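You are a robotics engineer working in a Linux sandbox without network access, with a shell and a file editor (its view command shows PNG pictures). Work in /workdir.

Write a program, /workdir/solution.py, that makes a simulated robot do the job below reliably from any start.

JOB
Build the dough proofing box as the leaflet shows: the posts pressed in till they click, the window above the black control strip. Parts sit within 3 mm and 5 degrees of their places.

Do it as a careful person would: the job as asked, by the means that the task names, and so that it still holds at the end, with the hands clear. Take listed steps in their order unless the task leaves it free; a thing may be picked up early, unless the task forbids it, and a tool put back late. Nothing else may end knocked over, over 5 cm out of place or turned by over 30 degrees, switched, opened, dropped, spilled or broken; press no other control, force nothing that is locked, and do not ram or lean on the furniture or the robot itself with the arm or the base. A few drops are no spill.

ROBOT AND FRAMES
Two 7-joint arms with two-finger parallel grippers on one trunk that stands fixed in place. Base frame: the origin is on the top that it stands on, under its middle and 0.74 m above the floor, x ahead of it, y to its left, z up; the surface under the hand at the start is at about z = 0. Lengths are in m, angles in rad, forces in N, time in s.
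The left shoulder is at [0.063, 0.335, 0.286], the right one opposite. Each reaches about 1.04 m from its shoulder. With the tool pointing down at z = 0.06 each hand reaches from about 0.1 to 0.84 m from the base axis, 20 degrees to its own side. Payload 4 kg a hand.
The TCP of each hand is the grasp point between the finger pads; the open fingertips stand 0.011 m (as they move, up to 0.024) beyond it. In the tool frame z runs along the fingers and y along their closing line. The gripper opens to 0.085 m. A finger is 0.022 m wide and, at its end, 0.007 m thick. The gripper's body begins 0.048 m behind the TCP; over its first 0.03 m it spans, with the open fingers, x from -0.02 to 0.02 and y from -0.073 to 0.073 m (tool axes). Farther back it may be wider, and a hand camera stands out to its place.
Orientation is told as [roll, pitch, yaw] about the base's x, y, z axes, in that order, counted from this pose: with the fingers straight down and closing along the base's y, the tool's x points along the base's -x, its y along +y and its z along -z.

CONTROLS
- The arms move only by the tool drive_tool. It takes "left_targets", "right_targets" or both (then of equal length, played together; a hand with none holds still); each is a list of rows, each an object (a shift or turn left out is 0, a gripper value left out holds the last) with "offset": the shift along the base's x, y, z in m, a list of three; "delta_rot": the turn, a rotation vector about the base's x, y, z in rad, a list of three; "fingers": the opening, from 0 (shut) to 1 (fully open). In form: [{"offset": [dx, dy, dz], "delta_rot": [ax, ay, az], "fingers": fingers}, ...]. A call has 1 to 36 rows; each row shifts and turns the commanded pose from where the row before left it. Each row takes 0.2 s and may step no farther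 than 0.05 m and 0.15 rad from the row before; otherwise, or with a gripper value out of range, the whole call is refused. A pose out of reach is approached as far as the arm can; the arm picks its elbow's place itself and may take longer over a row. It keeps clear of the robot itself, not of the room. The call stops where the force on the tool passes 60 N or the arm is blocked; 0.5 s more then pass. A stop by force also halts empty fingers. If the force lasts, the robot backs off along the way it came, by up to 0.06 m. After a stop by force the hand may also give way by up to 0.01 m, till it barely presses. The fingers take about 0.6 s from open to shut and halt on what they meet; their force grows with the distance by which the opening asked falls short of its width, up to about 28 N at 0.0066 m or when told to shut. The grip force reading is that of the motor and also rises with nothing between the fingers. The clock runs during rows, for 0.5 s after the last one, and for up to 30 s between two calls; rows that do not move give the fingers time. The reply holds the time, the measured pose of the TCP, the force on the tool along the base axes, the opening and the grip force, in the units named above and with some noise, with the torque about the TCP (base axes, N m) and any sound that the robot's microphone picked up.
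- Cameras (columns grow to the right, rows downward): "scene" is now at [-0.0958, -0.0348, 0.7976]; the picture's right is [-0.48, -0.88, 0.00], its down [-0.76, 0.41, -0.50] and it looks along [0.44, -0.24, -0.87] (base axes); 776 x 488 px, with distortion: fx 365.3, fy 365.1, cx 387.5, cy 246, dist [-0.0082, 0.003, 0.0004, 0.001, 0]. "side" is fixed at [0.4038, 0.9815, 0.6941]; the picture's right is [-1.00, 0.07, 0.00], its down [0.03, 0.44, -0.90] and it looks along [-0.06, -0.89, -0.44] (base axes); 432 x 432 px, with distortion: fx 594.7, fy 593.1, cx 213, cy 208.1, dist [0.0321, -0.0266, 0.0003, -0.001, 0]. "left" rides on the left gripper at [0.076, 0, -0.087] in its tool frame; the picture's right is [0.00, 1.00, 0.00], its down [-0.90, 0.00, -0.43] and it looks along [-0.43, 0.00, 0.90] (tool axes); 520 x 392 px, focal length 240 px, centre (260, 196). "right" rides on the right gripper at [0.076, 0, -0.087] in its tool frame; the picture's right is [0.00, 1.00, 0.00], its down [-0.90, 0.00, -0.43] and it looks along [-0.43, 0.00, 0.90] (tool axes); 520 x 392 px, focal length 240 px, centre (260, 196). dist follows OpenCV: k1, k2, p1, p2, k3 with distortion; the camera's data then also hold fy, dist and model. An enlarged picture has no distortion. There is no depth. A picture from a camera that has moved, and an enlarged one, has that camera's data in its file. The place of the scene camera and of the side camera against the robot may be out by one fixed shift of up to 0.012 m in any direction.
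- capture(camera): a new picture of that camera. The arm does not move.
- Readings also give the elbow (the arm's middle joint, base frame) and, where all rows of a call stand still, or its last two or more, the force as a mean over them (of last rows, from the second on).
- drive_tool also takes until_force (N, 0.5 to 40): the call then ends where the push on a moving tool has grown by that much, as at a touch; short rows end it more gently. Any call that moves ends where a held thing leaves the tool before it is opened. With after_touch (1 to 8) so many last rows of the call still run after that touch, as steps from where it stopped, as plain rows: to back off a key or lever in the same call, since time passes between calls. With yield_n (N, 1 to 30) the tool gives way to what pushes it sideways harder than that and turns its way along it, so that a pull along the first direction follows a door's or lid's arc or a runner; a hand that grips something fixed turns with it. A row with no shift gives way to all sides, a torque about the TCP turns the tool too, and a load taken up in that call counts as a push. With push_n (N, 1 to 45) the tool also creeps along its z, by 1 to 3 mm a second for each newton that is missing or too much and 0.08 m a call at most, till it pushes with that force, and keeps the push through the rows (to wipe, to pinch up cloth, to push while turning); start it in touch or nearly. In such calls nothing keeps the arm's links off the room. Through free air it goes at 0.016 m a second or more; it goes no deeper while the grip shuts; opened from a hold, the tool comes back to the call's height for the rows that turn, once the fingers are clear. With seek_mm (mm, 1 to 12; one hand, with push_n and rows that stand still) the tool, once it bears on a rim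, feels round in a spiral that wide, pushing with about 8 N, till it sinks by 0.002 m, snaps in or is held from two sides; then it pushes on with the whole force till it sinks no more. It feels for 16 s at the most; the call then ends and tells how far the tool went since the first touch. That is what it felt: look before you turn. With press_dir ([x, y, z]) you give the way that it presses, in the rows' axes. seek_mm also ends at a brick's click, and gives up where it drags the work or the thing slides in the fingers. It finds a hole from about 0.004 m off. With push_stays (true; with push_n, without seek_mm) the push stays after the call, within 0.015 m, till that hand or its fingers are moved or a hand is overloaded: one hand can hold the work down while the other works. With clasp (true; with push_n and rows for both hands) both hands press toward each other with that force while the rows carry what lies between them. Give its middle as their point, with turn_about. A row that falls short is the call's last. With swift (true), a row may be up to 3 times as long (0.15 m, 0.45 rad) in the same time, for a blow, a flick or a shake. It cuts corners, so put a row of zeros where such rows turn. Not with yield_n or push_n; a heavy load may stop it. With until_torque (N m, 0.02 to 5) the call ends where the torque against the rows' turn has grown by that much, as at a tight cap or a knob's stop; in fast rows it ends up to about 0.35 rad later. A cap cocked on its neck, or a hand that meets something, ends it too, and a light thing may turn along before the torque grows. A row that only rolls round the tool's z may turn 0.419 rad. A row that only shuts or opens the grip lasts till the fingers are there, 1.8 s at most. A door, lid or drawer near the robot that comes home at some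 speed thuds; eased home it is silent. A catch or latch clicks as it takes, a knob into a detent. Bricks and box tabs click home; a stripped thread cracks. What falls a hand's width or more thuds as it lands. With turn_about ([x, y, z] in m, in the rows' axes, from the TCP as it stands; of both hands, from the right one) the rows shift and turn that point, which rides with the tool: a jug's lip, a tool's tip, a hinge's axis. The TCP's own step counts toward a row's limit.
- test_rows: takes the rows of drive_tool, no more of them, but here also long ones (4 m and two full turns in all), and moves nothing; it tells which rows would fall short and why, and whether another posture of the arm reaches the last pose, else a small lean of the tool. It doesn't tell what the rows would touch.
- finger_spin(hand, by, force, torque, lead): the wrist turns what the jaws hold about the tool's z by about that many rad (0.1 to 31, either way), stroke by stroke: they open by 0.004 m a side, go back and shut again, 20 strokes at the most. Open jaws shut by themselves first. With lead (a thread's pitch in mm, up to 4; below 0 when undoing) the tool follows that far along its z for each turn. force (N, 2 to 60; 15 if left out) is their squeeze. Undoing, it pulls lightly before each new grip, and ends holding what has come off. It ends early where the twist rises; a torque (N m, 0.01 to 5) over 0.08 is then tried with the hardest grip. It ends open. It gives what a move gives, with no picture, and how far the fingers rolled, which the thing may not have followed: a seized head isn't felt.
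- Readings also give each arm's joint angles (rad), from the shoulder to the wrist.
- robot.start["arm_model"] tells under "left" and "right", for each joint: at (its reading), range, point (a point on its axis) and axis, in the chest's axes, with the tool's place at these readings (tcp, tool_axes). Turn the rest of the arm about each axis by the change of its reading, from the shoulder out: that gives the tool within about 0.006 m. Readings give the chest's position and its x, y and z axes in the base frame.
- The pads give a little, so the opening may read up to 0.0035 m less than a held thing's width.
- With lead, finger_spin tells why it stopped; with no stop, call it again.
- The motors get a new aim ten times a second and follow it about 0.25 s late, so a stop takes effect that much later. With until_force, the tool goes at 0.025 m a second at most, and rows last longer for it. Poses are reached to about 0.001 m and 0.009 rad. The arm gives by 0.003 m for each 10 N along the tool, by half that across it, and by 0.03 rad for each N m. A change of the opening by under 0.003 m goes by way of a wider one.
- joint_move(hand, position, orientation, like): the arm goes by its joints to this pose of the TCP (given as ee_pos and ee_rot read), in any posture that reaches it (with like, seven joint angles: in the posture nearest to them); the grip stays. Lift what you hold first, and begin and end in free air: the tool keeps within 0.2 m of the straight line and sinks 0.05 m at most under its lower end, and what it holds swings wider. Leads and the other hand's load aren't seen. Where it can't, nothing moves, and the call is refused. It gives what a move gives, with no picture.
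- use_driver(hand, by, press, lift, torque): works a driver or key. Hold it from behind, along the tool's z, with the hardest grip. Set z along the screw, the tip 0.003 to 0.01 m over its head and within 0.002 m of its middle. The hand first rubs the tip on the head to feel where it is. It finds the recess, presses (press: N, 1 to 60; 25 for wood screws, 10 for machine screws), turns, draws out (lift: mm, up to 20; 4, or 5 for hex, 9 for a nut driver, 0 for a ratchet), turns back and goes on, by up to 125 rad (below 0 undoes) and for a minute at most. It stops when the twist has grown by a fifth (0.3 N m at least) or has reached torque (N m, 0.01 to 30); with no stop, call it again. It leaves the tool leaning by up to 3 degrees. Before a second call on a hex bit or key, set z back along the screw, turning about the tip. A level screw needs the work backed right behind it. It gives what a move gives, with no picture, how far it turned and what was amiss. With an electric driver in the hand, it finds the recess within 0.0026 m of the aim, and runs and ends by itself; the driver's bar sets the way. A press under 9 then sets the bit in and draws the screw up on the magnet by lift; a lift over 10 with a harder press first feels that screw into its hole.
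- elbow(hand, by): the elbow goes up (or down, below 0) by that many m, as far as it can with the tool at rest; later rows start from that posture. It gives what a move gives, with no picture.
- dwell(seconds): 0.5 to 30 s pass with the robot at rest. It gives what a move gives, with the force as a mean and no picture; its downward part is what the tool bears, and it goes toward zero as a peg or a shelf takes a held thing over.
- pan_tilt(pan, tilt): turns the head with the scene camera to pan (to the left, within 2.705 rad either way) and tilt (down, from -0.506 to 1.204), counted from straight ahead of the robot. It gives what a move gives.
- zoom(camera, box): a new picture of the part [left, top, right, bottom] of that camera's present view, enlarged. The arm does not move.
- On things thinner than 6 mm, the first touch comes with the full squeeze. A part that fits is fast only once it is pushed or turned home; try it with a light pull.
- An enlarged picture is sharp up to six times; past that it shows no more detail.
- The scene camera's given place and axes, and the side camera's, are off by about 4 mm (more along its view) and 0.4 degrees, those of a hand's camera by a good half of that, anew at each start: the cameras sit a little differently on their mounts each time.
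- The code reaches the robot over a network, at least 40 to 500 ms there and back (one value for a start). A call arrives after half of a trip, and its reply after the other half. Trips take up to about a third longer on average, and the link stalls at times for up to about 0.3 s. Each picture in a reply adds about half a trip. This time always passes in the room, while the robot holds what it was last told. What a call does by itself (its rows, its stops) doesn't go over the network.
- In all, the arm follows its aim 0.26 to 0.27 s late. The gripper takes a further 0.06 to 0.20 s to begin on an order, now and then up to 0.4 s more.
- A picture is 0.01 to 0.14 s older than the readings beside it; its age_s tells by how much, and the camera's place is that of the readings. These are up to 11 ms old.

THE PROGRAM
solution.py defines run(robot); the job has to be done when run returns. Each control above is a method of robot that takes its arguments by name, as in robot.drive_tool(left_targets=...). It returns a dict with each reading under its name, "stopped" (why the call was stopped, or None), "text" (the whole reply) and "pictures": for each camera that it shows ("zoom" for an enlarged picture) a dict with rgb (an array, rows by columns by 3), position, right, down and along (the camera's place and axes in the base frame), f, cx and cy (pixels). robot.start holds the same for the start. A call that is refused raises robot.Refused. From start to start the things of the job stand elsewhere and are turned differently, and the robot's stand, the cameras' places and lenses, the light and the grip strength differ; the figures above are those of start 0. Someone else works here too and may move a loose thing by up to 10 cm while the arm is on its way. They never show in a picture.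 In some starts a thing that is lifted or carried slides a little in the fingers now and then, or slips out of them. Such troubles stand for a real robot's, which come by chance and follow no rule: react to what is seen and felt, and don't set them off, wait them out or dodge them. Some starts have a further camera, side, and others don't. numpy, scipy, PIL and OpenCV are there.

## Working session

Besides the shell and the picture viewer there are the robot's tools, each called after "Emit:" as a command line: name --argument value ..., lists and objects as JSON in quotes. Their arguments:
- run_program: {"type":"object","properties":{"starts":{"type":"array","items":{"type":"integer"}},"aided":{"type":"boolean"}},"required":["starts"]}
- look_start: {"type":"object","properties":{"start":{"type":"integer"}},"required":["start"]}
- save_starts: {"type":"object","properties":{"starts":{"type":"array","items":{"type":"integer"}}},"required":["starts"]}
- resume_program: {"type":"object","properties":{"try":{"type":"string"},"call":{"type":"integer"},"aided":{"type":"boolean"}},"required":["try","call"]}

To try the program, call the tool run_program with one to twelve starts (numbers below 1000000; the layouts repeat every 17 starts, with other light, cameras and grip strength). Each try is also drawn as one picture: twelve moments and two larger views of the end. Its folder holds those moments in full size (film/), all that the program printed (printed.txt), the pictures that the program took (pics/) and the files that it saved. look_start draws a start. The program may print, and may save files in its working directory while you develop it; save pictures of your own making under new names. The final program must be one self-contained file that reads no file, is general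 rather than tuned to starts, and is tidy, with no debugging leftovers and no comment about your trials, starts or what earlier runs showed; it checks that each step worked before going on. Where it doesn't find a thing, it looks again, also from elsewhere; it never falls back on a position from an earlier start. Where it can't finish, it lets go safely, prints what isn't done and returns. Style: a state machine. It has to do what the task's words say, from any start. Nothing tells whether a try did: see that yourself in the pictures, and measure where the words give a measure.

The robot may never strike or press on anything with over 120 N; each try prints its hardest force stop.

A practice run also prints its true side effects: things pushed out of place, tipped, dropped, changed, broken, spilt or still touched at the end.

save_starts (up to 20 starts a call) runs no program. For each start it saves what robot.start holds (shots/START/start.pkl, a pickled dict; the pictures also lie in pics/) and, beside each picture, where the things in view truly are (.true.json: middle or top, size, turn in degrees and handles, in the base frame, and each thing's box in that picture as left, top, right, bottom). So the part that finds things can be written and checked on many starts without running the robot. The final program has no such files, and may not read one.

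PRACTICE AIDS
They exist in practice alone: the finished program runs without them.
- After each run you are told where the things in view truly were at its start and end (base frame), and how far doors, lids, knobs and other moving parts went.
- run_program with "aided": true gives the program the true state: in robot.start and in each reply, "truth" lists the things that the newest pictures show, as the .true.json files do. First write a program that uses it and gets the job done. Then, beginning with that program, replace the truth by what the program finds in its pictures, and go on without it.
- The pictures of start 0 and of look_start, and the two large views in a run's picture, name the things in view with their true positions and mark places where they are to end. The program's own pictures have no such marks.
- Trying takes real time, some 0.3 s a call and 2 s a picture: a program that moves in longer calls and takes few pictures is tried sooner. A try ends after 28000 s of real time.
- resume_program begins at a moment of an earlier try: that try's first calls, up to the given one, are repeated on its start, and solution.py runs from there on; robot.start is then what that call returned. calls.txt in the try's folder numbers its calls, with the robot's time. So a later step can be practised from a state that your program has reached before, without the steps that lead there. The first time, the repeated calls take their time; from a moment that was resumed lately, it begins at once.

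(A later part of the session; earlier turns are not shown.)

```bash
cd /workdir; cat src/4_arm.py
```

```text
# ---------------------------------------------------------------- the robot's shape

TOOL_TO_HAND = np.diag([1.0, -1.0, -1.0])
FULL_OPENING = 0.085
CAMERA = np.array([0.0757, 0, 0.087])
MAST = [Box(frame(0.02, 0, 0.05), np.array([0.07, 0.045, 0.06])),
        Box(frame(-0.06, 0, 0.45, 0, -0.15), np.array([0.05, 0.035, 0.4]))]


def hand_boxes(pose, opening):
    """The gripper's fingers, links and palm, and its camera last."""
    boxes = []
    for side in both(1):
        pad = side * (opening / 2 + 0.005)
        boxes.append(Box(pose @ frame(0, pad, 0.002), np.array([0.012, 0.006, 0.026])))
        boxes.append(Box(pose @ frame(0, pad + side * 0.008, 0.03), np.array([0.021, 0.012, 0.022])))
        boxes.append(Box(pose @ frame(0, side * (opening / 4 + 0.036), 0.055), np.array([0.021, 0.022, 0.028])))
    boxes.append(Box(pose @ frame(0, 0, 0.1), np.array([0.033, 0.045, 0.042])))
    boxes.append(Box(pose @ frame(0.07, 0, 0.12), np.array([0.04, 0.045, 0.05])))
    return boxes


class Chain:
    """An arm's kinematics, for many sets of joint angles at once."""

    def __init__(self, model, chest):
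        self.rest = np.array(model["at"])
        self.range = np.array(model["range"])
        self.axes = unit(np.array(model["axis"]) @ chest[:3, :3].T)
        self.points = apply(chest, model["point"])
        self.hand = np.eye(4)
        self.hand[:3, :3] = Rotation.from_matrix(np.array(model["tool_axes"]).T).as_matrix() @ TOOL_TO_HAND
        self.hand[:3, 3] = model["tcp"]
        self.hand = chest @ self.hand
        self.cross = np.cross(np.eye(3), self.axes[:, None])

    def forward(self, angles):
        """The hand's poses, and a point and the axis of each joint."""
        pose = np.tile(np.eye(4), (len(angles), 1, 1))
        points, axes = [], []
        for change, point, axis, cross in zip((angles - self.rest).T[:, :, None, None], self.points, self.axes, self.cross):
            points.append(pose[:, :3, :3] @ point + pose[:, :3, 3])
            axes.append(pose[:, :3, :3] @ axis)
            joint = np.tile(np.eye(4), (len(angles), 1, 1))
            joint[:, :3, :3] += np.sin(change) * cross + (1 - np.cos(change)) * (cross @ cross)
            joint[:, :3, 3] = point - joint[:, :3, :3] @ point
            pose = pose @ joint
        return pose @ self.hand, np.stack(points, 1), np.stack(axes, 1)

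    def follow(self, angles, paths, swivel=True):
        """Follows paths of stations with the least joint motion, as the arm's own control does.

        Gives the joint angles and the joints' points along each path, and its worst miss.
        """
        targets = posed(paths)
        angles = np.broadcast_to(angles, (len(paths), 7))
        hand, points, axes = self.forward(angles)
        trail, worst = [], np.zeros(len(paths))

        def error(target):
            turn = np.cross(hand[:, :3, :3], target[:, :3, :3], axis=1).sum(2) / 2
            return np.concatenate([target[:, :3, 3] - hand[:, :3, 3], turn], 1)

        for target in np.moveaxis(targets, 1, 0):
            for _ in range(2):
                jacobian = np.concatenate([np.cross(axes, hand[:, None, :3, 3] - points), axes], 2)
                jacobian[:, 2] *= swivel
                normal = jacobian.transpose(0, 2, 1) @ jacobian + 1e-4 * np.eye(6)
                change = (jacobian @ np.linalg.solve(normal, error(target)[..., None]))[..., 0]
                angles = np.clip(angles + np.clip(change, -0.5, 0.5), *self.range.T)
                hand, points, axes = self.forward(angles)
            worst = np.maximum(worst, np.linalg.norm(error(target) * [1, 1, 1, 0.2, 0.2, 0.2], axis=1))
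            trail.append((angles, points))
        return *(np.stack(values, 1) for values in zip(*trail)), worst

    def upright(self, stations):
        """The joint angles that reach each station with the elbow straight up and the wrist least twisted."""
        azimuth = np.arctan2(*(stations[:, :2] - self.points[0, :2]).T[::-1])
        angles = np.tile([0, 0.3, 0, 1.7, 0, np.pi - 2, 0], (len(stations), 1))
        angles[:, 0] = azimuth * np.sign(self.axes[0, 2])
        start, end = station(self.forward(angles)[0]), stations.copy()
        end[:, 3] = start[:, 3] + wrap(end[:, 3] - start[:, 3])
        return self.follow(angles, between(start, end, 12), swivel=False)[0][:, -1]

    def strain(self, angles):
        """A cost that grows as joints near their limits along each path."""
        low = (angles - self.range[:, 0]) / [0.5, 0.3, 0.5, 0.55, 0.5, 0.3, 0.5]
        high = (self.range[:, 1] - angles) / [0.5, 0.3, 0.5, 0.17, 0.5, 0.3, 0.5]
        room = np.minimum(low, high).min(1)
        return np.where(room.min(1) < 0.15, np.inf, 5 * (np.maximum(1 - room, 0) ** 2).sum(1))

    def boxes(self, angles):
        """The column, upper arm, forearm and wrist."""
        hand, points, _ = (value[0] for value in self.forward(np.array([angles])))
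        ends = [points[0] * [1, 1, 0], points[1], points[3], points[5], apply(hand, [0, 0, 0.17])]
        return [rod(start, end, 0.05) for start, end in zip(ends, ends[1:])]


# Balls (x, y, z, radius) that enclose a hand, in its frame: behind the fingers, and roughly as a whole.
PALM_BALLS = np.array([(0, 0, 0.072, 0.024), (0, 0, 0.1, 0.045), (0.085, 0, 0.1, 0.03), (0, 0, 0.165, 0.047),
                       (0.05, -0.022, 0.155, 0.028), (0.05, 0.022, 0.155, 0.028), (0, 0, 0.24, 0.048)])
HAND_BALLS = np.concatenate([grid(0, both(0.035), -0.003, 0.018), grid(0, both(0.047), 0.05, 0.028), PALM_BALLS[1:]])


def finger_length(opening):
    """How far the fingertips stand beyond the TCP."""
    return 0.024 - 0.013 * (opening / FULL_OPENING) ** 2


def hand_balls(opening):
    """Balls that closely enclose a hand whose fingers stand this far apart."""
    pad, tip = opening / 2, -finger_length(opening)
    return np.concatenate([grid(spread(0.0075, 3), both(pad + 0.0037), (tip + 0.0037, tip + 0.011), 0.0037),
                           grid(both(0.005), both(pad + 0.007), (tip + 0.02, tip + 0.032), 0.007),
                           grid(both(0.008), both(pad + 0.013), tip + 0.05, 0.013),
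                           grid(0, both(pad / 2 + 0.031), 0.06, 0.022), PALM_BALLS])


ROW_STEP, ROW_TURN, MOST_ROWS = 0.044, 0.14, 36
LIFTS = (0, 0.025, 0.05, 0.09, 0.13, 0.17, 0.22)


class Trouble(Exception):
    """A step can't be carried out."""


def rows_needed(start, end):
    """How many full rows lie between two stations."""
    change = end - start
    turn = np.abs(change[..., 3]) + np.linalg.norm(change[..., 4:], axis=-1)
    return np.maximum(np.linalg.norm(change[..., :3], axis=-1) / ROW_STEP, turn / ROW_TURN)


def between(start, end, count):
    """Evenly spaced stations after each start, up to its end."""
    return start[..., None, :] + (end - start)[..., None, :] * np.linspace(0, 1, count + 1)[1:, None]


def eased(leg, pace):
    """Stations along a leg, one a row, that speed up from its start and slow down to its end."""
    marks = np.concatenate([[0], np.cumsum(rows_needed(leg[:-1], leg[1:]))]) / pace
    count = int(np.ceil(marks[-1] + 2)) if marks[-1] > 0.6 else 1
    speed = np.minimum(np.minimum(np.arange(1, count + 1), np.arange(count, 0, -1)) / 3, 1)
    return np.column_stack([np.interp(np.cumsum(speed) / speed.sum() * marks[-1], marks, column) for column in leg.T])


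class Link:
    """The robot's controls, its latest readings and the sounds it has heard."""

    def __init__(self, robot):
        self.robot, self.readings, self.sounds = robot, robot.start, ""

    def call(self, control, **arguments):
        try:
            reply = getattr(self.robot, control)(**arguments)
        except self.robot.Refused as refusal:
            raise Trouble(f"{control} was refused: {refusal}") from refusal
        if "left_ee_pos" in reply:
            self.readings = reply
        self.sounds += f" {reply.get('heard', '')}"
        return reply


class Arm:
    """One arm: its readings, the cost of its postures and its moves. A station is (x, y, z, yaw, pitch, roll)."""

    def __init__(self, link, side):
        self.link, self.side = link, side
        self.outward = 1 if side == "left" else -1
        chest = np.eye(4)
        chest[:3] = np.column_stack([*link.readings["chest axes"], link.readings["chest position"]])
        self.chain = Chain(link.readings["arm_model"][side], chest)
        self.shoulder = self.chain.points[0, :2]

    def reading(self, name):
        return self.link.readings[f"{self.side}_{name}"]

    @property
    def pose(self):
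        return rigid(self.reading("ee_pos"), Rotation.from_euler("xyz", self.reading("ee_rot")).as_rotvec()) @ frame(yaw=np.pi)

    @property
    def angles(self):
        return np.array(self.reading("joint angles"))

    def links(self):
        return self.chain.boxes(self.angles)

    def gripper(self):
        return hand_boxes(self.pose, self.reading("opening"))

    def body(self):
        """The arm and its hand, with the margin that the robot keeps between its arms."""
        return [padded(box, 0.017) for box in self.links() + self.gripper()[-4:]]

    def clearance(self, paths, joints, boxes, load=HAND_BALLS[:0]):
        """How close the arm, and the balls of its load, come to the boxes along each path."""
        balls = np.concatenate([HAND_BALLS, load])
        elbow, wrist = joints[:, :, 3:4], joints[:, :, 5:6]
        forearm = elbow + (wrist - elbow) * np.linspace(0, 1, 4)[:, None]
        centres = np.concatenate([apply(posed(paths), balls[:, :3]), forearm], 2).reshape(len(paths), -1, 3)
        radii = np.tile(np.concatenate([balls[:, 3], [0.06, 0.05, 0.05, 0.055]]), paths.shape[1])
        return np.min([(distance(box, centres) - radii).min(1) for box in boxes], 0)

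    def rate(self, stations, boxes, rise):
        """The cost of coming down on each station from that far above; infinite where the arm can't."""
        high = stations + [0, 0, rise, 0, 0, 0]
        paths = np.concatenate([high[:, None], between(high, stations, 4)], 1)
        angles, joints, miss = self.chain.follow(self.chain.upright(high), paths)
        room = self.clearance(paths, joints, boxes)
        cost = self.chain.strain(angles) + 6 * np.maximum(1 - room / 0.04, 0) ** 2 + 0.1 * angles[:, -1, 6] ** 2
        return np.where((miss > 0.003) | (room < 0), np.inf, cost)

    def relax(self, boxes):
        """Brings an elbow that has drifted to the side back up, if the joints' way there is clear."""
        goal = self.chain.upright(station(self.pose)[None])
        hands, joints, _ = self.chain.forward(between(self.angles, goal[0], 8))
        drifted = abs(self.angles[2]) > 0.45 and np.isfinite(self.chain.strain(goal[None])[0])
        if drifted and self.clearance(station(hands)[None], joints[None], boxes)[0] > 0.02:
            with contextlib.suppress(Trouble):
                self.link.call("joint_move", hand=self.side, position=self.reading("ee_pos"),
                               orientation=self.reading("ee_rot"), like=goal[0].tolist())

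    def route(self, goal, fixed, loose, load, lowest):
        """Three legs to the goal: up, round the shoulder and down, clear of the fixed and over the loose boxes."""
        ends = np.array([station(self.pose), goal])
        radial = ends[:, :2] - self.shoulder
        polar = np.column_stack([np.linalg.norm(radial, axis=1), np.arctan2(radial[:, 1], radial[:, 0]), ends[:, 2:]])
        turn = wrap(goal[3] - ends[0, 3])
        hump = np.sin(np.linspace(0, np.pi, 21))
        best = (np.inf, None)
        for bulges in ((0,), (-0.24, -0.16, -0.08, 0.08, 0.16)):
            options = grid((turn, turn - np.copysign(2 * np.pi, turn)), lowest + np.array(LIFTS), bulges)
            tops = np.tile(polar, (len(options), 1, 1))
            tops[:, :, 2] = np.maximum(tops[:, :, 2], options[:, 1:2])
            tops[:, 1, 3] = ends[0, 3] + options[:, 0]
            sweep = np.concatenate([tops[:, :1], between(tops[:, 0], tops[:, 1], 20)], 1)
            radius, azimuth = sweep[..., 0] + options[:, 2:] * hump, sweep[..., 1]
            sweep[..., :2] = self.shoulder + radius[..., None] * np.stack([np.cos(azimuth), np.sin(azimuth)], -1)
            last = sweep[:, -1].copy()
            last[:, 2] = goal[2]
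            paths = np.concatenate([between(ends[0], sweep[:, 0], 4), sweep[:, 1:], between(sweep[:, -1], last, 4)], 1)
            angles, joints, miss = self.chain.follow(self.angles, paths)
            level = slice(3, 24)
            room = np.minimum(self.clearance(paths, joints, fixed),
                              self.clearance(paths[:, level], joints[:, level], fixed + loose, load))
            penalty = 40 * np.maximum(1 - room / 0.03, 0) ** 2 + 2 * np.minimum(self.chain.strain(angles), 20)
            penalty += 8 * np.maximum(np.abs(angles[:, -1, 2]) - 0.8, 0)
            cost = np.where((miss > 0.01) | (room < -0.01), np.inf,
                            penalty + 2 * angles[:, -1, 6] ** 2 + rows_needed(paths[:, :-1], paths[:, 1:]).sum(1))
            index = np.argmin(cost)
            if cost[index] < best[0]:
                best = (cost[index], [sweep[index, :1], sweep[index, 1:], last[index, None]])
                if penalty[index] < 2:
                    break
        if best[1] is None:
            raise Trouble(f"the {self.side} arm has no clear way")
        return best[1]

    def drive(self, legs, pace=1.0, fingers=None, **options):
        """Moves along legs of stations, counted from the measured pose. Gives why it stopped, or None."""
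        poses, last = [self.pose], station(self.pose)
        for leg in legs:
            leg = np.vstack([last, leg])
            leg[:, 3] = np.unwrap(leg[:, 3])
            if rows_needed(leg[:-1], leg[1:]).sum() > 0.02 or len(legs) == 1:
                poses += list(posed(eased(leg, pace)))
                last = leg[-1]
        rows = [{"offset": (new[:3, 3] - old[:3, 3]).tolist(),
                 "delta_rot": Rotation.from_matrix(new[:3, :3] @ old[:3, :3].T).as_rotvec().tolist()}
                for old, new in zip(poses, poses[1:] + poses[-1:])]
        if fingers is not None:
            rows[0]["fingers"] = min(fingers / FULL_OPENING, 1.0)
        for first in range(0, len(rows), MOST_ROWS):
            reply = self.link.call("drive_tool", **{f"{self.side}_targets": rows[first:first + MOST_ROWS]}, **options)
            if reply["stopped"]:
                return reply["stopped"]
        return None

    def move(self, pose, **options):
        return self.drive([station(pose)], **options)

    def settle(self, pose):
        """Takes out what the play in the joints has left between the hand and this pose."""
        for _ in range(3):
            shift, turn = gap(self.pose, pose)
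            if (shift < 0.0004 and turn < 0.003) or self.move(pose):
                break

    def set_fingers(self, opening):
        self.link.call("drive_tool", **{f"{self.side}_targets": [{"fingers": min(opening / FULL_OPENING, 1.0)}]})
```

```bash
cd /workdir; cat src/5_world.py
```

```text
# ---------------------------------------------------------------- what is where

FOUND = 0.55
STANDS = {"post stand": POST_STAND_SIZE, "panel stand": PANEL_STAND_SIZE}
TABLE_TOP = Box(frame(z=-0.5), np.array([3, 3, 0.5]))


class Eyes:
    """The cameras, with the corrections found for their mounts."""

    def __init__(self, link, arms):
        self.link, self.arms = link, arms
        self.whole = dict(link.readings["pictures"])
        self.mounts = {camera: np.zeros(6) for camera in ("scene", *arms)}
        self.taken_from = {side: arm.pose for side, arm in arms.items()}
        self.calibrated = set()

    def view(self, camera, shot, close=False):
        """The picture with the robot's own body hidden; if what matters is close to a hand, only its gripper."""
        boxes = MAST[:1]
        for side, arm in self.arms.items():
            own = side == camera
            boxes = boxes + arm.links()[:2 if own else None] + arm.gripper()[:-1 if own else None]
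        return View(shot, self.mounts[camera]).hide(self.arms[camera].gripper()[:-1] if close else boxes)

    def look(self, camera, boxes=(), close=False):
        """A new picture, enlarged on the boxes if any are given."""
        if boxes:
            aim = View(self.whole[camera], self.mounts[camera])
            points = np.concatenate([shell(box, 1) for box in boxes])
            if camera in self.arms:
                points = apply(self.taken_from[camera] @ inverse(self.arms[camera].pose), points)
            size = np.array(aim.hidden.shape[::-1])
            pixels = np.clip(aim.project(points), 0, size)
            half = size / 2 * max((np.ptp(pixels, axis=0) / size).max(), 1 / 6)
            if half[0] < 0.45 * size[0]:
                middle = np.clip((pixels.min(0) + pixels.max(0)) / 2, half, size - half)
                box = np.round([*(middle - half), *(middle + half)]).astype(int).tolist()
                return self.view(camera, self.link.call("zoom", camera=camera, box=box)["pictures"]["zoom"], close)
        shot = self.link.call("capture", camera=camera)["pictures"][camera]
        if camera == "scene":
            self.whole[camera] = shot
        return self.view(camera, shot, close)

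    def glances(self):
        """The head's view as it stands, then turned to either side."""
        yield self.view("scene", self.whole["scene"])
        pan, tilt = self.link.readings["head pan, tilt"]
        for turn in (-0.3, 0.3, 0):
            self.link.call("pan_tilt", pan=pan + turn, tilt=tilt)
            yield self.look("scene")


class World:
    """Where the table, the base, the stands and the parts are, and how to find them in a view."""

    def __init__(self, arms):
        self.arms = arms
        self.parts = parts_in_order()
        self.where = {}
        self.leaflets = []

    def pose(self, part):
        return (self.arms[part.holder].pose if part.holder in self.arms else self.where[part.holder]) @ part.offset

    def on(self, holder):
        return [part for part in self.parts if part.holder == holder]

    def boxes(self, thing, pad=0.0):
        """The boxes of a thing that has been found and of the parts on it."""
        size = {"base": BASE_SIZE, **STANDS}.get(thing)
        return ([block(self.where[thing], size, pad)] if size else []) + self.part_boxes(self.on(thing), pad)

    def part_boxes(self, parts, pad=0.0):
        return [block(self.pose(part), part.kind.size, pad) for part in parts
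                if part.holder in self.where or part.holder in self.arms]

    def solids(self, skip=None):
        """The things on the table but for one part, closely boxed."""
        sizes = {"base": (*BASE_SIZE[:2], BASE_TOP), **STANDS}
        return [block(self.where[thing], size) for thing, size in sizes.items()] + [
            box for part in self.parts if part is not skip and part.holder in self.where
            for box in solid(part.kind, self.pose(part))]

    def room(self):
        """The walls, the leaflets and the robot's mast."""
        table = self.where["table"]
        walls = [Box(table @ frame(0.5, 1), np.array([0.5, 3, 3])), Box(table @ frame(0, -0.5), np.array([3, 0.5, 3]))]
        return walls + MAST + [Box(leaflet_board(pose) @ frame(0, LEAFLET_LENGTH / 2, -0.08),
                                   np.array([LEAFLET_WIDTH / 2, LEAFLET_LENGTH / 2, 0.08])) for pose in self.leaflets]

    def loose(self):
        """What lies on the table. Beyond the stands, and till they are found, anything may."""
        things = [thing for thing in self.where if thing != "table"]
        known = all(stand in things for stand in STANDS)
        edge_y = max(self.where[stand][1, 3] for stand in STANDS) + 0.15 if known else -2
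        unknown = Box(frame(0, edge_y + 2), np.array([2, 2, 0.18 if known else 0.28]))
        return [box for thing in things for box in self.boxes(thing)] + [unknown]

    def table_places(self, step, yaws):
        places = grid(np.arange(0.02 - TABLE_DEPTH, -0.02, step), np.arange(0.03, 1.6, step), 0, yaws)
        places[:, :3] = apply(self.where["table"], places[:, :3])
        return places

    def find_room(self, view):
        """Finds the table's corner between the two walls, and the leaflets that stand on it."""
        corners = grid(np.arange(0.55, 0.9, 0.02), np.arange(-1.5, -0.35, 0.02), 0, spread(0.12, 7))
        self.where["table"], score = search(view, table_cues, corners, 0.02, 0.04)
        places = self.table_places(0.012, spread(0.4, 9) - np.pi / 2)
        places = places[places[:, 0] > self.where["table"][0, 3] - 0.4]
        self.leaflets = []
        for _ in range(2):
            pose, leaflet_score = search(view, leaflet_cues, places, 0.012, 0.1)
            if leaflet_score > 0.45:
                self.leaflets.append(pose)
                places = places[np.linalg.norm(places[:, :2] - pose[:2, 3], axis=1) > LEAFLET_WIDTH]
        return score > 0.2

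    def looks(self, thing):
        """A thing's cues, the steps in place and in turn to search it by, and its edge model."""
        parts = self.on(thing)
        if thing == "base":
            posts = [part for part in parts if part.kind is POST]
            return (corner_cues if len(posts) == 4 else base_cues, 0.008, 0.1,
                    joined(base_edges, *[moved(lambda eye: post_edges(eye, BASE_TOP - SOCKET_FLOOR), post.offset) for post in posts]))
        if thing == "post stand":
            return post_stand_cues([part.offset[0, 3] for part in parts]), 0.008, 0.1, top_edges(POST_STAND_SIZE, LIGHT)
        if thing == "panel stand":
            white = [(part.offset[1, 3], part.kind.size[0]) for part in parts if part.name != "window"]
            return panel_stand_cues(white), 0.008, 0.1, top_edges((*PANEL_STAND_SIZE[:2], SLOT_FLOOR), LIGHT)
        kind = parts[0].kind
        return *{PAN: (pan_cues, 0.007, 0.2), RACK: (rack_cues, 0.007, 0.1), LID: (lid_cues, 0.01, 0.12)}[kind], kind.edges

    def find(self, thing, view, reach=None):
        """Searches the view for a thing: within reach of where it was, or all over the table."""
        cues, step, turn, _ = self.looks(thing)
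        last = self.where.get(thing)
        if reach:
            offsets = np.arange(-reach, reach + step, step)
            yaws = np.arange(-1, 1, turn / np.pi * 2) * np.pi / 2 if reach > 0.05 else spread(3 * turn, 7)
            places = station(last)[:4] + grid(offsets, offsets, 0, yaws)
        else:
            heading = -np.pi / 2 if last is None else station(last)[3]
            places = self.table_places(step, heading + np.arange(-np.pi / 2, np.pi / 2, turn))
        others = [box for other in self.where if other not in (thing, "table") for box in self.boxes(other)]
        held = self.part_boxes([part for part in self.parts if part.holder in self.arms], 0.003)
        pose, score = search(view.without(held + ([] if reach or last is None and thing in STANDS else others)), cues, places, step, turn)
        if score > FOUND:
            self.where[thing] = pose
            if thing == "base":
                self.face_strip(view)
        return score > FOUND

    def face_strip(self, view):
        """Turns the base's frame round if the view shows the black strip on the other side."""
        places = station(self.where["base"])[:4] + grid(0, 0, 0, (0, np.pi))
        scores = match(view, strip_cues(0), {LIGHT: view.layer(LIGHT, 0)}, places, 0)
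        if scores[1] > max(scores[0], 0.3) and not self.on("base"):
            self.where["base"] = frame(*places[1])
        return scores.max() > 0.3

    def screens(self, thing):
        """The boxes that may screen a thing's own edges."""
        ribs = [block(self.where[thing] @ frame(y=slot), RIB_SIZE) for slot in PANEL_SLOTS if thing == "panel stand"]
        return ribs + [box for part in self.parts if part.name != thing
                for box in self.part_boxes([part], -0.002 if part.kind is POST and part.holder == thing == "base" else 0.002)]

    def measure(self, thing, view, doubt=0.01):
        """Fits a thing's edges in the view, starting from where it is thought to be, give or take the doubt."""
        last = self.where[thing]
        result = fit([view], self.looks(thing)[3], lambda v, _: last @ frame(*v),
                     (doubt, doubt, 0.001 if view.calibrated else 0.005, 6 * doubt),
                     (0.008, 0.005, 0.003, 0.002)[view.calibrated:], self.screens(thing))
        return result._replace(pose=result.pose @ frame(z=-result.values[2]))

    def track(self, thing, view):
        """Brings a thing's pose up to date from a close view, wherever in it the thing is now."""
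        last = self.where[thing]
        best = self.measure(thing, view)
        for reach in (0.025, 0.15):
            if self.find(thing, view, reach):
                best = max(best, self.measure(thing, view), key=lambda result: result.support * result.count)
                self.where[thing] = last
            if best.support > 0.8:
                break
        good = best.support > 0.7 and best.count >= (80 if thing == "base" else 15)
        if good:
            self.where[thing] = best.pose
        return good


    def fit_loose(self, part, views, pose, reaches):
        """Fits a part's edges in the views, free in all six ways, starting from this pose."""
        kind = part.kind
        return fit(views, loose_post_edges if kind is POST else kind.edges,
                   lambda v, _: pose @ kind.centre @ frame(*v) @ inverse(kind.centre),
                   (0.005, 0.005, 0.005, 0.1, 0.1, 0.1), reaches, self.solids(part))

    def plausible(self, part, poses):
        """Which of the poses a part may have come to rest in: on something, and not where another one is."""
        kind, bed = part.kind, [TABLE_TOP] + self.solids(part) + self.room() + [arm.links()[0] for arm in self.arms.values()]
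        body = beads(solid(kind, np.eye(4)), 0.012)
        centres = (poses @ kind.centre)[:, :3, 3]
        good = apply(poses, shell(block(np.eye(4), kind.size), 1))[..., 2].min(1) > (-0.03 if kind is LID else -0.006)
        good &= (kind in (POST, *PANELS)) | (tilt(poses) < 1.3)
        for other in self.parts:
            if other is not part and (other.kind is kind or {kind, other.kind} == {*PANELS}):
                good &= distance(block(self.pose(other), other.kind.size), centres) > 0.008
        if len(poses) < 100:
            good &= room_left(bed, body, poses) < 0.008
        return good

    def spot(self, part, views, expected=()):
        """Searches the views for a part in any pose. Gives its likeliest pose and how like it that looks."""
        kind = part.kind
        sketches = [Sketch(view, self.solids(part), kind.shape) for view in views]
        poses = hunches(sketches, kind.shape)
        poses = poses[self.plausible(part, poses)]
        poses = distinct(poses, likeness(sketches, kind.shape, poses, 0.004), (poses @ kind.centre)[:, :3, 3], 0.008, 8)
        fits = [self.fit_loose(part, views, pose, (0.006, 0.003, 0.0015)) for pose in (*poses, *expected)]
        poses = np.array([result.pose for result in fits]).reshape(-1, 4, 4)
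        merit = likeness(sketches, kind.shape, poses, 0.002) * self.plausible(part, poses)
        return max(zip(poses, merit), key=lambda pair: pair[1], default=(None, 0))
```

```bash
cd /workdir; cat src/6_builder.py; cat src/debug.py
```

```text
# ---------------------------------------------------------------- the state machine

LIGHT_TOUCH, FIRM_TOUCH = 3.0, 7.0
HOVER = 0.006
MOST_TRIES = 8
NUDGES = np.array([(0, 0), (0, 0), (1, 0), (-1, 0), (0, 1), (0, -1)]) * 0.002
Plan = namedtuple("Plan", "arm grip seat")


class Builder:
    """Each state is a method that does one step, checks it and gives the next state."""

    def __init__(self, robot):
        self.link = Link(robot)
        self.arms = {side: Arm(self.link, side) for side in ("left", "right")}
        self.eyes = Eyes(self.link, self.arms)
        self.world = World(self.arms)
        self.todo = list(self.world.parts)
        self.plan, self.failed = None, []
        self.misses, self.nudge = 0, np.zeros(2)
        self.parked, self.at_rest = set(), {}

    def run(self, state):
        while state:
            try:
                state = state()
            except Trouble as trouble:
                print(f"Trouble: {trouble}")
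                if state == self.give_up:
                    break
                state = self.give_up if state in (self.survey, self.recover) or not self.todo else self.recover
        print("Not done: " + ", ".join(part.name for part in self.todo) if self.todo else "The proofing box is built.")

    @property
    def part(self):
        return self.todo[0]

    @property
    def arm(self):
        return self.plan.arm

    # ------------------------------------------------------------ moving

    def travel(self, arm, goal, fingers=None):
        """Takes a hand, and what it holds, to a pose by a clear way. Tells whether it kept its load."""
        self.parked.discard(arm.side)
        held = self.world.on(arm.side)
        load = beads([block(part.offset, part.kind.size) for part in held], 0.04)
        lowest = 0.065 - load[:, 2].min() if held else 0.2
        fixed, loose = self.fixed(arm), self.world.loose()
        if not held:
            arm.relax(fixed + loose)
        stations = arm.route(station(goal), fixed, loose, load, lowest)
        stopped = arm.drive(stations, pace=0.8 if held else 1.0, fingers=fingers)
        if held and not self.holding():
            return False
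        if stopped or gap(arm.pose, goal)[0] > 0.015:
            raise Trouble(f"the {arm.side} arm didn't arrive ({stopped})")
        if not held:
            arm.relax(fixed + loose)
        return True

    def park(self, arm):
        """Takes an arm out to its own side, high over the table."""
        if arm.side in self.parked:
            return
        swing, radius = grid(np.linspace(-0.2, 1.3, 7), (0.27, 0.34)).T
        azimuth = arm.outward * swing
        stations = np.column_stack([arm.shoulder + radius[:, None] * np.column_stack([np.cos(azimuth), np.sin(azimuth)]),
                                    np.full(len(swing), 0.36), azimuth, np.zeros((len(swing), 2))])
        boxes = [padded(box, 0.03) for box in self.world.room()[:2]]
        self.travel(arm, frame(*stations[np.argmin(arm.rate(stations, boxes, 0) - swing)]))
        self.parked.add(arm.side)
        self.at_rest[arm.side] = arm.body()

    def other(self, arm):
        return self.arms["left" if arm.side == "right" else "right"]

    def fixed(self, arm):
        """What no part of this arm may come near."""
        return self.world.room() + arm.links()[:1] + self.other(arm).body()

    def vantage(self, arm, point, height, heading=None):
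        """The cost and the pose of the hand that best shows a point from this height."""
        yaw, pitch = grid(np.arange(-np.pi, np.pi, np.pi / 8), (0, -0.25, -0.5)).T
        turns = frame(yaw=yaw, pitch=pitch)[:, :3, :3]
        sight = turns @ [-0.2, 0, -1]
        eyes = point + sight * (height / sight[:, 2:])
        stations = np.column_stack([eyes - turns @ CAMERA, yaw, pitch, 0 * yaw])
        turn = np.abs(wrap(yaw - (station(arm.pose)[3] if heading is None else heading)))
        cost = arm.rate(stations, self.fixed(arm), 0) + turn * (0.3 if heading is None else 2) - pitch
        return cost.min(), frame(*stations[np.argmin(cost)])

    # ------------------------------------------------------------ looking

    def lookouts(self, near):
        """Views of the table: by the head, then by the free hands, nearest to this point first."""
        yield self.eyes.look("scene")
        points = apply(self.world.where["table"], grid((-0.55, -0.27), np.arange(0.25, 1.3, 0.33), 0))
        for point in sorted(points, key=lambda point: np.linalg.norm(point - near)):
            arm = min(self.arms.values(), key=lambda arm: np.linalg.norm(arm.shoulder - point[:2]))
            self.park(self.other(arm))
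            cost, pose = self.vantage(arm, point, 0.46)
            if np.isfinite(cost):
                self.travel(arm, pose)
                yield self.eyes.look(arm.side)

    def find(self, things, near):
        missing = list(things)
        for view in self.lookouts(near):
            missing = [thing for thing in missing if not self.world.find(thing, view)]
            if not missing:
                return
        raise Trouble(f"can't find: {', '.join(missing)}")

    def holding(self):
        return abs(self.arm.reading("opening") - self.part.kind.width) < min(0.006, 0.6 * self.part.kind.width)

    def look_for(self, thing):
        """Measures a thing from close by, after a search if it isn't where it was."""
        arm, world = self.arm, self.world
        for _ in range(3):
            self.park(self.other(arm))
            self.travel(arm, self.vantage(arm, world.where[thing][:3, 3], 0.42)[1])
            if world.track(thing, self.eyes.look(arm.side, world.boxes(thing, 0.05))):
                return
            self.find([thing], world.where[thing][:3, 3])
        raise Trouble(f"can't make out the {thing}")

    def measure_hold(self):
        """Finds how the part sits between the fingers, where it may have slid down."""
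        part, hand = self.part, self.arm.pose
        if part.kind in PANELS:
            return
        pose = self.world.pose(part)
        view = self.eyes.look(self.arm.side, [block(raised(pose, -drop), part.kind.size, 0.012) for drop in (0, 0.02)], True)
        prior = (0.001, 0.0003, 0.002, 0.05 if part.kind is LID else 1e-5, 0.005)
        fits = [fit([view], part.kind.edges, lambda v, _: frame(z=-drop) @ hand @ frame(*v) @ part.offset,
                    prior, (0.003, 0.0015, 0.0008)) for drop in np.arange(-0.004, 0.03, 0.004)]
        result = max(fits, key=lambda result: result.support - 6 * gap(result.pose, pose)[0])
        if result.support > 0.7:
            part.offset = inverse(hand) @ result.pose

    def hand_at_seat(self):
        """The pose of the hand that puts the held part on its seat."""
        return self.world.where["base"] @ self.plan.seat @ frame(*self.nudge) @ inverse(self.part.offset)

    def height_over_seat(self):
        return self.world.pose(self.part)[2, 3] - self.plan.seat[2, 3]

    def let_go(self, holder, offset):
        """Opens the fingers, leaving the part at this offset on this holder, and draws the hand away."""
        part, arm = self.part, self.arm
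        arm.set_fingers(part.kind.gape)
        part.holder, part.offset = holder, offset
        clear = arm.pose @ frame(z=0.04)
        arm.drive([station(clear), station(raised(clear, part.kind.look_height - 0.04))], pace=0.7)

    def put_back(self):
        """Sets the held part down in its slot, or on a free place of the table."""
        part, arm, world = self.part, self.arm, self.world
        holder, offset = part.home
        if holder == part.name:
            place = self.free_place(arm, world.pose(part), np.linalg.norm(part.kind.size[:2]) / 2 + 0.04, inverse(part.offset))
        else:
            place = min((world.where[holder] @ offset @ frame(yaw=turn) for turn in part.kind.turns),
                        key=lambda pose: arm.rate(station(pose @ inverse(part.offset))[None], self.fixed(arm), 0.1)[0])
        if self.travel(arm, raised(place @ inverse(part.offset), 0.06)):
            self.measure_hold()
            target = place @ inverse(part.offset)
            arm.settle(raised(target, 0.035))
            arm.move(raised(target, -0.004), pace=0.04, until_force=LIGHT_TOUCH)
        if not self.holding() or world.pose(part)[2, 3] > place[2, 3] + 0.012:
            return False
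        world.where.setdefault(holder, place)
        self.let_go(holder, offset)
        return True

    def free_place(self, arm, near, radius, grip):
        """The pose on the table nearest to this one that has this much room around it and is easy to grip."""
        world = self.world
        places = world.table_places(0.03, 0)
        margin = np.min([distance(box, places[:, :3]) for box in world.loose() + self.fixed(arm)], 0)
        margin = np.minimum(margin, apply(inverse(world.where["table"]), places[:, :3])[:, 0] + TABLE_DEPTH)
        cost = np.linalg.norm(places[:, :2] - near[:2, 3], axis=1) + 20 * np.maximum(radius - margin, 0)
        best = np.argsort(cost)[:30]
        poses = posed(places[best, None] + grid(0, 0, 0, np.arange(8) * np.pi / 4)).reshape(-1, 4, 4)
        return poses[np.argmin(np.repeat(10 * cost[best], 8) + arm.rate(station(poses @ grip), self.fixed(arm), 0.1))]

    # ------------------------------------------------------------ states

    def survey(self):
        """Finds the walls, clears the head's view and finds every thing of the job."""
        if not any(self.world.find_room(view) for view in self.eyes.glances()):
            raise Trouble("can't make out the table")
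        for arm in self.arms.values():
            self.park(arm)
        self.world.find_room(self.eyes.look("scene"))
        self.find(["base", "post stand", "panel stand", "lid", "rack", "pan"], apply(self.world.where["table"], (-0.5, 0.2, 0)))
        return self.choose

    def choose(self):
        """Picks the arm, the grip and the seat that suit the next part best."""
        if not self.todo:
            return self.finish
        part, kind = self.part, self.part.kind
        part.tries += 1
        if part.tries > MOST_TRIES:
            return self.give_up
        taken = [other.offset for other in self.world.on("base") if other.kind is kind]
        seats = np.array([seat @ frame(yaw=turn) for seat in part.seats for turn in kind.turns
                          if all(gap(seat, other)[0] > 0.02 for other in taken)])
        best, solids = (np.inf, None), self.world.solids(part)
        for leans, offsets in (((0,), (0,)), ((0, -0.15, -0.3, -0.45, 0.15, 0.3, 0.45), kind.offsets)):
            offset, yaw, lean = grid(offsets, np.arange(kind.headings) * 2 * np.pi / kind.headings, leans).T
            grips = frame(offset, 0, kind.grip_height + 0.008 * np.abs(lean), yaw, lean)
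            picks, places = self.world.pose(part) @ grips, self.world.where["base"] @ seats[:, None] @ grips
            free = np.minimum(*(room_left(solids, hand_balls(kind.gape), poses) for poses in (picks, places)))
            picks, places = station(picks), station(places).reshape(-1, 6)
            awkward = 4 * np.abs(lean) + 3 * np.maximum(lean, 0) + 40 * np.abs(offset) + 0.5 * np.abs(np.sin(yaw)) * (kind is POST)
            awkward = awkward + np.where(free < -0.001, np.inf, 3 * np.maximum(1 - free / 0.003, 0))
            for arm in self.arms.values():
                boxes = self.world.room() + arm.links()[:1] + self.at_rest[self.other(arm).side]
                rise = max(kind.entry + 0.03, kind.look_height) + 0.01
                cost = (awkward + arm.rate(picks, boxes, rise) + arm.rate(places, boxes, min(rise, 0.16) - 0.02).reshape(len(seats), -1)
                        + 0.7 * (arm.side in self.parked) + 1.5 * (arm.side not in self.eyes.calibrated))
                for plan in self.failed:
                    cost += 3 * (plan.arm is arm) * (1 + np.outer(*(np.isclose(poses, pose).all((1, 2))
                                                                    for poses, pose in ((seats, plan.seat), (grips, plan.grip)))))
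                seat, grip = np.unravel_index(np.argmin(cost), cost.shape)
                if cost.min() < best[0]:
                    best = (cost.min(), Plan(arm, grips[grip], seats[seat]))
            if best[0] < 3.5:
                break
        if best[1] is None:
            raise Trouble(f"no arm can take the {part.name} to its seat")
        self.plan, self.misses, self.nudge = best[1], 0, np.zeros(2)
        self.plan_cost = best[0]
        self.park(self.other(self.arm))
        return self.approach if self.arm.side in self.eyes.calibrated else self.calibrate

    def calibrate(self):
        """Looks at the base from four places, to find both it and how this hand's camera sits on its mount."""
        arm, world, views = self.arm, self.world, []
        azimuth = np.arctan2(*(world.where["base"][:2, 3] - arm.shoulder)[::-1])
        first = np.copysign(1.2, wrap(station(arm.pose)[3] - azimuth))
        for turn, aside in ((first, 0), (0, 0.08), (0, -0.08), (-first, 0)):
            aim = apply(frame(*world.where["base"][:2, 3], BASE_TOP, azimuth), (0, aside, 0))
            self.travel(arm, self.vantage(arm, aim, 0.3, azimuth + turn)[1], FULL_OPENING)
            self.link.call("dwell", seconds=0.5)
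            views.append(self.eyes.look(arm.side, world.boxes("base", 0.02)))
            if not (world.track("base", views[-1]) and (world.on("base") or world.face_strip(views[-1]))):
                raise Trouble("the base isn't where it was")

        def mounted(values, view):
            view.remount(values[3:])
            return world.where["base"] @ frame(values[0], values[1], 0, values[2])

        result = fit(views, world.looks("base")[3], mounted, [0.01, 0.01, 0.1] + [0.003] * 3 + [0.005] * 3,
                     (0.012, 0.008, 0.004, 0.002, 0.001), world.screens("base"))
        if result.support > 0.8:
            world.where["base"], self.eyes.mounts[arm.side] = result.pose, result.values[3:]
            self.eyes.calibrated.add(arm.side)
            self.part.tries -= 1
        return self.choose

    def approach(self):
        """Goes over the part and looks at it twice on the way down."""
        part, arm, world = self.part, self.arm, self.world
        planned = world.pose(part)
        self.travel(arm, raised(planned @ self.plan.grip, part.kind.look_height), part.kind.gape)
        for close in (False, True):
            if close:
                arm.move(raised(world.pose(part) @ self.plan.grip, part.kind.size[2] - part.kind.grip_height + 0.04))
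            if not world.track(part.holder, self.eyes.look(arm.side, world.boxes(part.holder, 0.03))):
                return self.search
            shift, turn = gap(world.pose(part), planned)
            if shift > 0.035 or turn > 0.25:
                return self.choose
        return self.grip

    def grip(self):
        """Brings the open fingers around the part, shuts them and lifts it clear."""
        part, arm, world = self.part, self.arm, self.world
        target = world.pose(part) @ self.plan.grip
        ready = target @ frame(z=part.kind.size[2] - part.kind.grip_height + 0.032)
        arm.move(ready)
        arm.move(target, until_force=FIRM_TOUCH)
        if gap(arm.pose, target)[0] < 0.004:
            arm.settle(target)
            arm.set_fingers(0)
            if self.holding():
                slide = station(inverse(arm.pose) @ target)
                world.where.pop(part.name, None)
                part.holder, part.offset = arm.side, frame(slide[0], 0, slide[2], 0, slide[4]) @ inverse(self.plan.grip)
                arm.move(raised(arm.pose, 0.035), pace=0.25)
                return self.carry if self.holding() else self.lost
            arm.set_fingers(part.kind.gape)
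        arm.move(ready, pace=0.5)
        self.failed.append(self.plan)
        return self.choose

    def carry(self):
        """Takes the part over its seat."""
        self.measure_hold()
        height = max(self.part.kind.entry + 0.034, 0.1) - self.plan.seat[2, 3]
        return self.align if self.travel(self.arm, raised(self.hand_at_seat(), height)) else self.lost

    def align(self):
        """Looks at the base and at how the part sits in the fingers, and holds the part just over its seat."""
        part, arm, world = self.part, self.arm, self.world
        if part.kind is not LID:
            result = world.measure("base", self.eyes.look(arm.side, world.boxes("base", 0.02)), doubt=0.001)
            if result.support < 0.5:
                raise Trouble("the base isn't where it was")
            if result.support > 0.85:
                world.where["base"] = result.pose
        self.measure_hold()
        hover = raised(self.hand_at_seat(), part.kind.entry + HOVER - self.plan.seat[2, 3])
        arm.move(raised(hover, self.height_over_seat() + self.plan.seat[2, 3] - part.kind.entry - HOVER), pace=0.5)
        if not arm.move(hover, pace=0.1, until_force=LIGHT_TOUCH):
            arm.settle(hover)
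        return self.seat if self.holding() else self.lost

    def seat(self):
        """Lowers the part by touch till it rests on its seat."""
        part, arm = self.part, self.arm
        target = self.hand_at_seat()
        self.link.sounds, self.free_torque = "", np.array(arm.reading("torque"))
        inside = max(part.kind.entry - 0.008 - self.plan.seat[2, 3], 0)
        stopped = arm.move(raised(target, inside), pace=0.025, until_force=part.kind.push)
        for height in [*np.arange(inside - 0.03, 0.01, -0.03), -0.005]:
            stopped = stopped or arm.move(raised(target, height), pace=0.12 if height > 0 else 0.04,
                                          until_force=2 * part.kind.push)
        if self.holding() and self.height_over_seat() > part.kind.slack:
            self.measure_hold()
        if not self.holding():
            return self.lost
        if "snap" in self.link.sounds or self.height_over_seat() < part.kind.slack:
            return self.press if part.kind in (POST, *PANELS) else self.release
        return self.retry

    def press(self):
        """Presses the part home till it clicks."""
        for force in (15, 25, 38):
            if "snap" not in self.link.sounds:
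                self.arm.move(raised(self.arm.pose, -0.006 - 0.0003 * force), pace=0.05, until_force=force)
        if not self.holding():
            return self.lost
        return self.release if "snap" in self.link.sounds or self.part.kind is not POST else self.retry

    def retry(self):
        """Lifts a part that didn't go in and shifts the aim: for a panel, away from the end that bears."""
        part, arm = self.part, self.arm
        self.misses += 1
        if self.misses == len(NUDGES):
            raise Trouble(f"the {part.name} won't go in")
        twist = 0
        if part.kind in PANELS:
            arm.move(raised(arm.pose, -0.0015))
            twist = (np.array(arm.reading("torque")) - self.free_torque) @ self.world.pose(part)[:3, 1]
        D.twist = twist
        self.nudge = self.nudge + [0.0017 * np.sign(twist), 0] if abs(twist) > 0.1 else NUDGES[self.misses]
        arm.move(raised(arm.pose, part.kind.entry + 0.034 - self.world.pose(part)[2, 3]), pace=0.3)
        return self.align if self.holding() else self.lost

    def release(self):
        """Lets go of the seated part and draws the hand away."""
        self.let_go("base", self.plan.seat)
        return self.check

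    def check(self):
        """Looks whether the part sits on its seat."""
        part, world = self.part, self.world
        view = self.eyes.look(self.arm.side, world.boxes("base", 0.02))
        if part.kind is not LID:
            world.track("base", view)
        seated = world.pose(part)
        model = (lambda eye: post_edges(eye, BASE_TOP - SOCKET_FLOOR)) if part.kind is POST else part.kind.edges
        self.last_check = fit([view], model, lambda v, _: seated @ frame(*v), (0.003, 0.003, 0.003, 0.03, 0.02, 0.02),
                              (0.005, 0.003, 0.0015), world.screens(part.name))
        self.todo.pop(0)
        self.failed = []
        return self.choose

    def recover(self):
        """Frees the hand after a step that failed, and looks at the base afresh."""
        if self.plan is None:
            return self.give_up
        self.failed.append(self.plan)
        arm = self.arm
        if self.part.holder == arm.side and not self.put_back():
            return self.lost
        self.look_for("base")
        return self.choose

    def lost(self):
        part, arm = self.part, self.arm
        near = self.world.pose(part)[:3, 3] * [1, 1, 0]
        arm.set_fingers(FULL_OPENING)
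        part.holder, part.offset = part.name, np.eye(4)
        self.eyes.look(arm.side)
        arm.move(raised(arm.pose, max(0.36 - arm.pose[2, 3], 0)))
        azimuth = np.arctan2(*(near[:2] - arm.shoulder)[::-1])
        for turn, ahead, aside in ((0, 0, 0), (1.2, 0.1, 0.0), (0.6, 0, 0.1), (-0.6, 0, -0.1), (-1.2, -0.1, 0)):
            cost, pose = self.vantage(arm, apply(frame(*near, azimuth), (ahead, aside, 0)), 0.38, azimuth + turn)
            if np.isfinite(cost):
                self.travel(arm, pose)
                self.link.call("dwell", seconds=0.5)
                self.eyes.look(arm.side)
                self.eyes.look(arm.side, [block(frame(*near), (0.25, 0.25, 0.02))])
        self.park(arm)
        self.eyes.look("scene")
        if part.kind not in (PAN, RACK, LID):
            return self.give_up
        self.find([part.name], near)
        return self.choose

    def search(self):
        """Looks for a part's holder that isn't where it was."""
        self.find([self.part.holder], self.world.pose(self.part)[:3, 3])
        return self.choose

    def finish(self):
        """Takes both hands away."""
        for arm in self.arms.values():
            self.park(arm)

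    def give_up(self):
        """Sets down what a hand still holds and takes both hands away."""
        if self.todo and self.part.holder in self.arms:
            self.arm.move(raised(self.arm.pose, -self.world.pose(self.part)[2, 3] - 0.01), pace=0.1, until_force=LIGHT_TOUCH)
            self.let_go(self.part.name, np.eye(4))
        if "table" in self.world.where:
            self.finish()


def run(robot):
    builder = Builder(robot)
    builder.run(builder.survey)


# ================= development hooks (not part of the final program)
import pickle, time, copy, traceback, builtins
np.set_printoptions(precision=4, suppress=True, linewidth=200)
D = type("D", (), dict(n=0, fits=[], state="", b=None, truth=[], t0=time.time(), cpu=0))
NAMES = {"base": "proofer base", "pan": "water pan", "rack": "slatted rack", "lid": "proofer lid", "post stand": "post stand", "panel stand": "panel stand",
         "post": "corner post", "back panel": "long back panel", "side panel": "short side panel", "window": "clear window panel"}
_log = []
def print(*a):
    with open("log.txt", "a") as f: builtins.print(*a, file=f)
    if str(a[0]).startswith(("Trouble", "Not done", "The proof")): builtins.print(*a)
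_run = run
def run(robot):
    try:
        if "RESUME" in globals(): resume(robot)
        elif "main" in globals(): main(robot)
        else: _run(robot)
    except Exception:
        print(traceback.format_exc()); builtins.print(traceback.format_exc()[-300:])
import io, base64, zlib
class Pk(pickle.Pickler):
    def persistent_id(self, o):
        if o is D.b.link.robot: return "robot"
        if isinstance(o, (Kind, type)):
            for k, v in globals().items():
                if v is o and k not in ("Rotation",): return k
        if isinstance(o, np.ndarray) and o.ndim == 3 and o.size > 50000: return "zeros %d %d" % o.shape[:2]
def dump(b, state):
    f = io.BytesIO(); Pk(f).dump((b.__dict__, state, D.n, b.link.robot.start.get("arm_model") or D.model, D.truth)); open("s%03d_%s.pk" % (D.n, state), "wb").write(zlib.compress(f.getvalue()))
def undump(data, robot):
    u = pickle.Unpickler(io.BytesIO(zlib.decompress(data)))
    u.persistent_load = lambda k: robot if k == "robot" else np.zeros((*map(int, k.split()[1:]), 3), np.uint8) if k.startswith("zeros") else globals()[k]
    d, state, D.n, D.model, D.truth = u.load()
    rb = type("R", (), dict(start={**d["link"].readings, "arm_model": D.model, "pictures": {}}))
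    b = D.b = Builder(rb); b.__dict__.update(d); return b, state
def resume(robot):
    b, state = undump(base64.b64decode(RESUME), robot)
    if "main" in globals(): main(robot, b)
    else: b.run(getattr(b, state))
def fmt(p):
    s = station(p); return "(%.4f %.4f %.4f y%.1f p%.1f)" % (*s[:3], np.degrees(s[3]), np.degrees(s[4]))
def versus(name, pose, h):
    L = [t for t in D.truth if t["name"] == NAMES[name.rstrip(" 1234")]]
    if not L: return ""
    c = apply(pose, (0, 0, h / 2)); t = min(L, key=lambda t: np.linalg.norm(c - t["centre"]))
    e = (np.array(t["centre"]) - c) @ pose[:3, :3] * 1e3
    return " TRUE-EST(%.1f %.1f %.1f y%.1f tilt%d)" % (*e, wrap(t["yaw"] - np.degrees(station(pose)[3]), 90), t["tilt"])
def hook(cls, name):
    def deco(f):
        old = getattr(cls, name)
        def new(self, *a, **k): return f(old, self, *a, **k)
        new.__name__ = name; setattr(cls, name, new)
    return deco
@hook(Link, "call")
def _(old, self, control, **a):
    r = old(self, control, **a); D.n += 1
    if "truth" in r and r.get("pictures"): D.truth = r["truth"]
    if control == "drive_tool":
        h = "left" if "left_targets" in a else "right"
        extra = [(k, v) for k, v in r.items() if k not in self.robot.start and "allow" not in k and "so far" not in k and not k.startswith("stopped")]
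        if r["stopped"] or extra or "until_force" in a or "push_n" in a or "fingers" in a[h + "_targets"][0] and len(a[h + "_targets"]) == 1:
            print("      #%d" % D.n, h[0], fmt(D.b.arms[h].pose), "F", r[h + "_wrist_force"], "T", r[h + "_torque"], "op", r[h + "_opening"], str(r["stopped"] or "")[:70], extra or "")
    return r
@hook(Eyes, "view")
def _(old, self, camera, shot, close=False):
    v = old(self, camera, shot, close); b = D.b
    part = b.todo[0].name if b.todo else "end"
    d = dict(shot={**shot, "rgb": cv2.imencode(".png", np.asarray(shot["rgb"]))[1]}, camera=camera, close=close, mount=self.mounts[camera].copy(), truth=D.truth,
             readings={k: x for k, x in self.link.readings.items() if k not in ("pictures", "text", "truth")}, model=self.link.robot.start.get("arm_model") or D.model,
             where=copy.deepcopy(b.world.where), leaflets=list(b.world.leaflets), parts=[(p.holder, p.offset.copy()) for p in b.world.parts], part=part, state=D.state,
             plan=b.plan and (b.plan.arm.side, b.plan.grip, b.plan.seat))
    pickle.dump(d, open("v%03d_%s_%s_%s.pkl" % (D.n, part.replace(" ", ""), D.state, camera), "wb"))
    return v
_fit, _search = fit, search
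def fit(*a, **k):
    D.fit = _fit(*a, **k); D.fits.append(D.fit); return D.fit
def search(*a, **k):
    D.search = _search(*a, **k); return D.search
def height(w, thing):
    return {"base": BASE_SIZE, **STANDS}[thing][2] if thing in ("base", *STANDS) else w.on(thing)[0].kind.size[2]
@hook(World, "find")
def _(old, self, thing, view, reach=None):
    r = old(self, thing, view, reach)
    print("    #%d find" % D.n, thing, reach, "%.2f" % D.search[1], (fmt(self.where[thing]) + versus(thing, self.where[thing], height(self, thing))) if r else "NO"); return r
@hook(World, "measure")
def _(old, self, thing, view, **k):
    r = old(self, thing, view, **k)
    print("    #%d measure" % D.n, thing, "%.2f/%d" % (D.fit.support, D.fit.count), np.round(D.fit.values * 1e3, 1), versus(thing, D.fit.pose, height(self, thing))); return r
@hook(World, "find_room")
def _(old, self, view):
    r = old(self, view); print("    room", r, fmt(self.where["table"]), [fmt(p) for p in self.leaflets]); return r
@hook(Builder, "measure_hold")
def _(old, self, *a):
    D.fits = []; r = old(self, *a); p = self.part
    if not D.fits: self.eyes.look(self.arm.side, self.world.part_boxes([p], 0.015))
    nominal = self.arm.pose @ inverse(self.plan.grip); h = self.world.pose(p)
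    print("    #%d hold" % D.n, "%.2f" % max([f.support for f in D.fits] + [0]), "nominal", versus(p.name, nominal, p.kind.size[2]), "fit", versus(p.name, h, p.kind.size[2]), "p%.1f" % np.degrees(station(inverse(nominal) @ h)[4]))
    if D.state == "align" and EXTRA: self.eyes.look("scene", self.world.part_boxes([p], 0.03))
    return r
EXTRA = False
_names = list(Builder.__dict__)
for _name in [n for n in _names[_names.index("survey"):] if not n.startswith("_")]:
    @hook(Builder, _name)
    def _(old, self, name=_name):
        D.state, D.b = name, self
        print("#%d t=%.0f real=%.0f %s %s" % (D.n, self.link.readings["clock"], time.time() - D.t0, name.upper(), self.todo[0].name if self.todo else ""))
        if name in ("choose", "lost", "recover", "experiment"): dump(self, name)
        r = old(self)
        if name == "choose" and self.todo and self.plan: print("    plan", self.plan.arm.side, "grip", fmt(self.plan.grip), "seat", fmt(self.plan.seat), "cost %.2f" % getattr(self, "plan_cost", 0))
        if name == "calibrate": print("    mount %.2f/%d" % (D.fit.support, D.fit.count), np.round(self.eyes.mounts[self.arm.side] * 1e3, 2), versus("base", self.world.where["base"], 0.039))
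        if name in ("seat", "press") and self.part.holder in self.arms: print("    over seat %.1f" % (1e3 * self.height_over_seat()), self.link.sounds.split())
        if name == "retry": print("    nudge", self.nudge * 1e3, "twist", D.__dict__.get("twist"), "aim error", inverse(self.world.where["base"] @ self.plan.seat)[:2] @ self.world.pose(self.part)[:, 3] * 1e3)
        if name == "check":
            for p in self.world.on("base")[-1:]: print("    placed", p.name, versus(p.name, self.world.pose(p), p.kind.size[2]), "fit %.2f/%d" % (D.fit.support, D.fit.count), np.round(D.fit.values * 1e3, 1))
        return r
```

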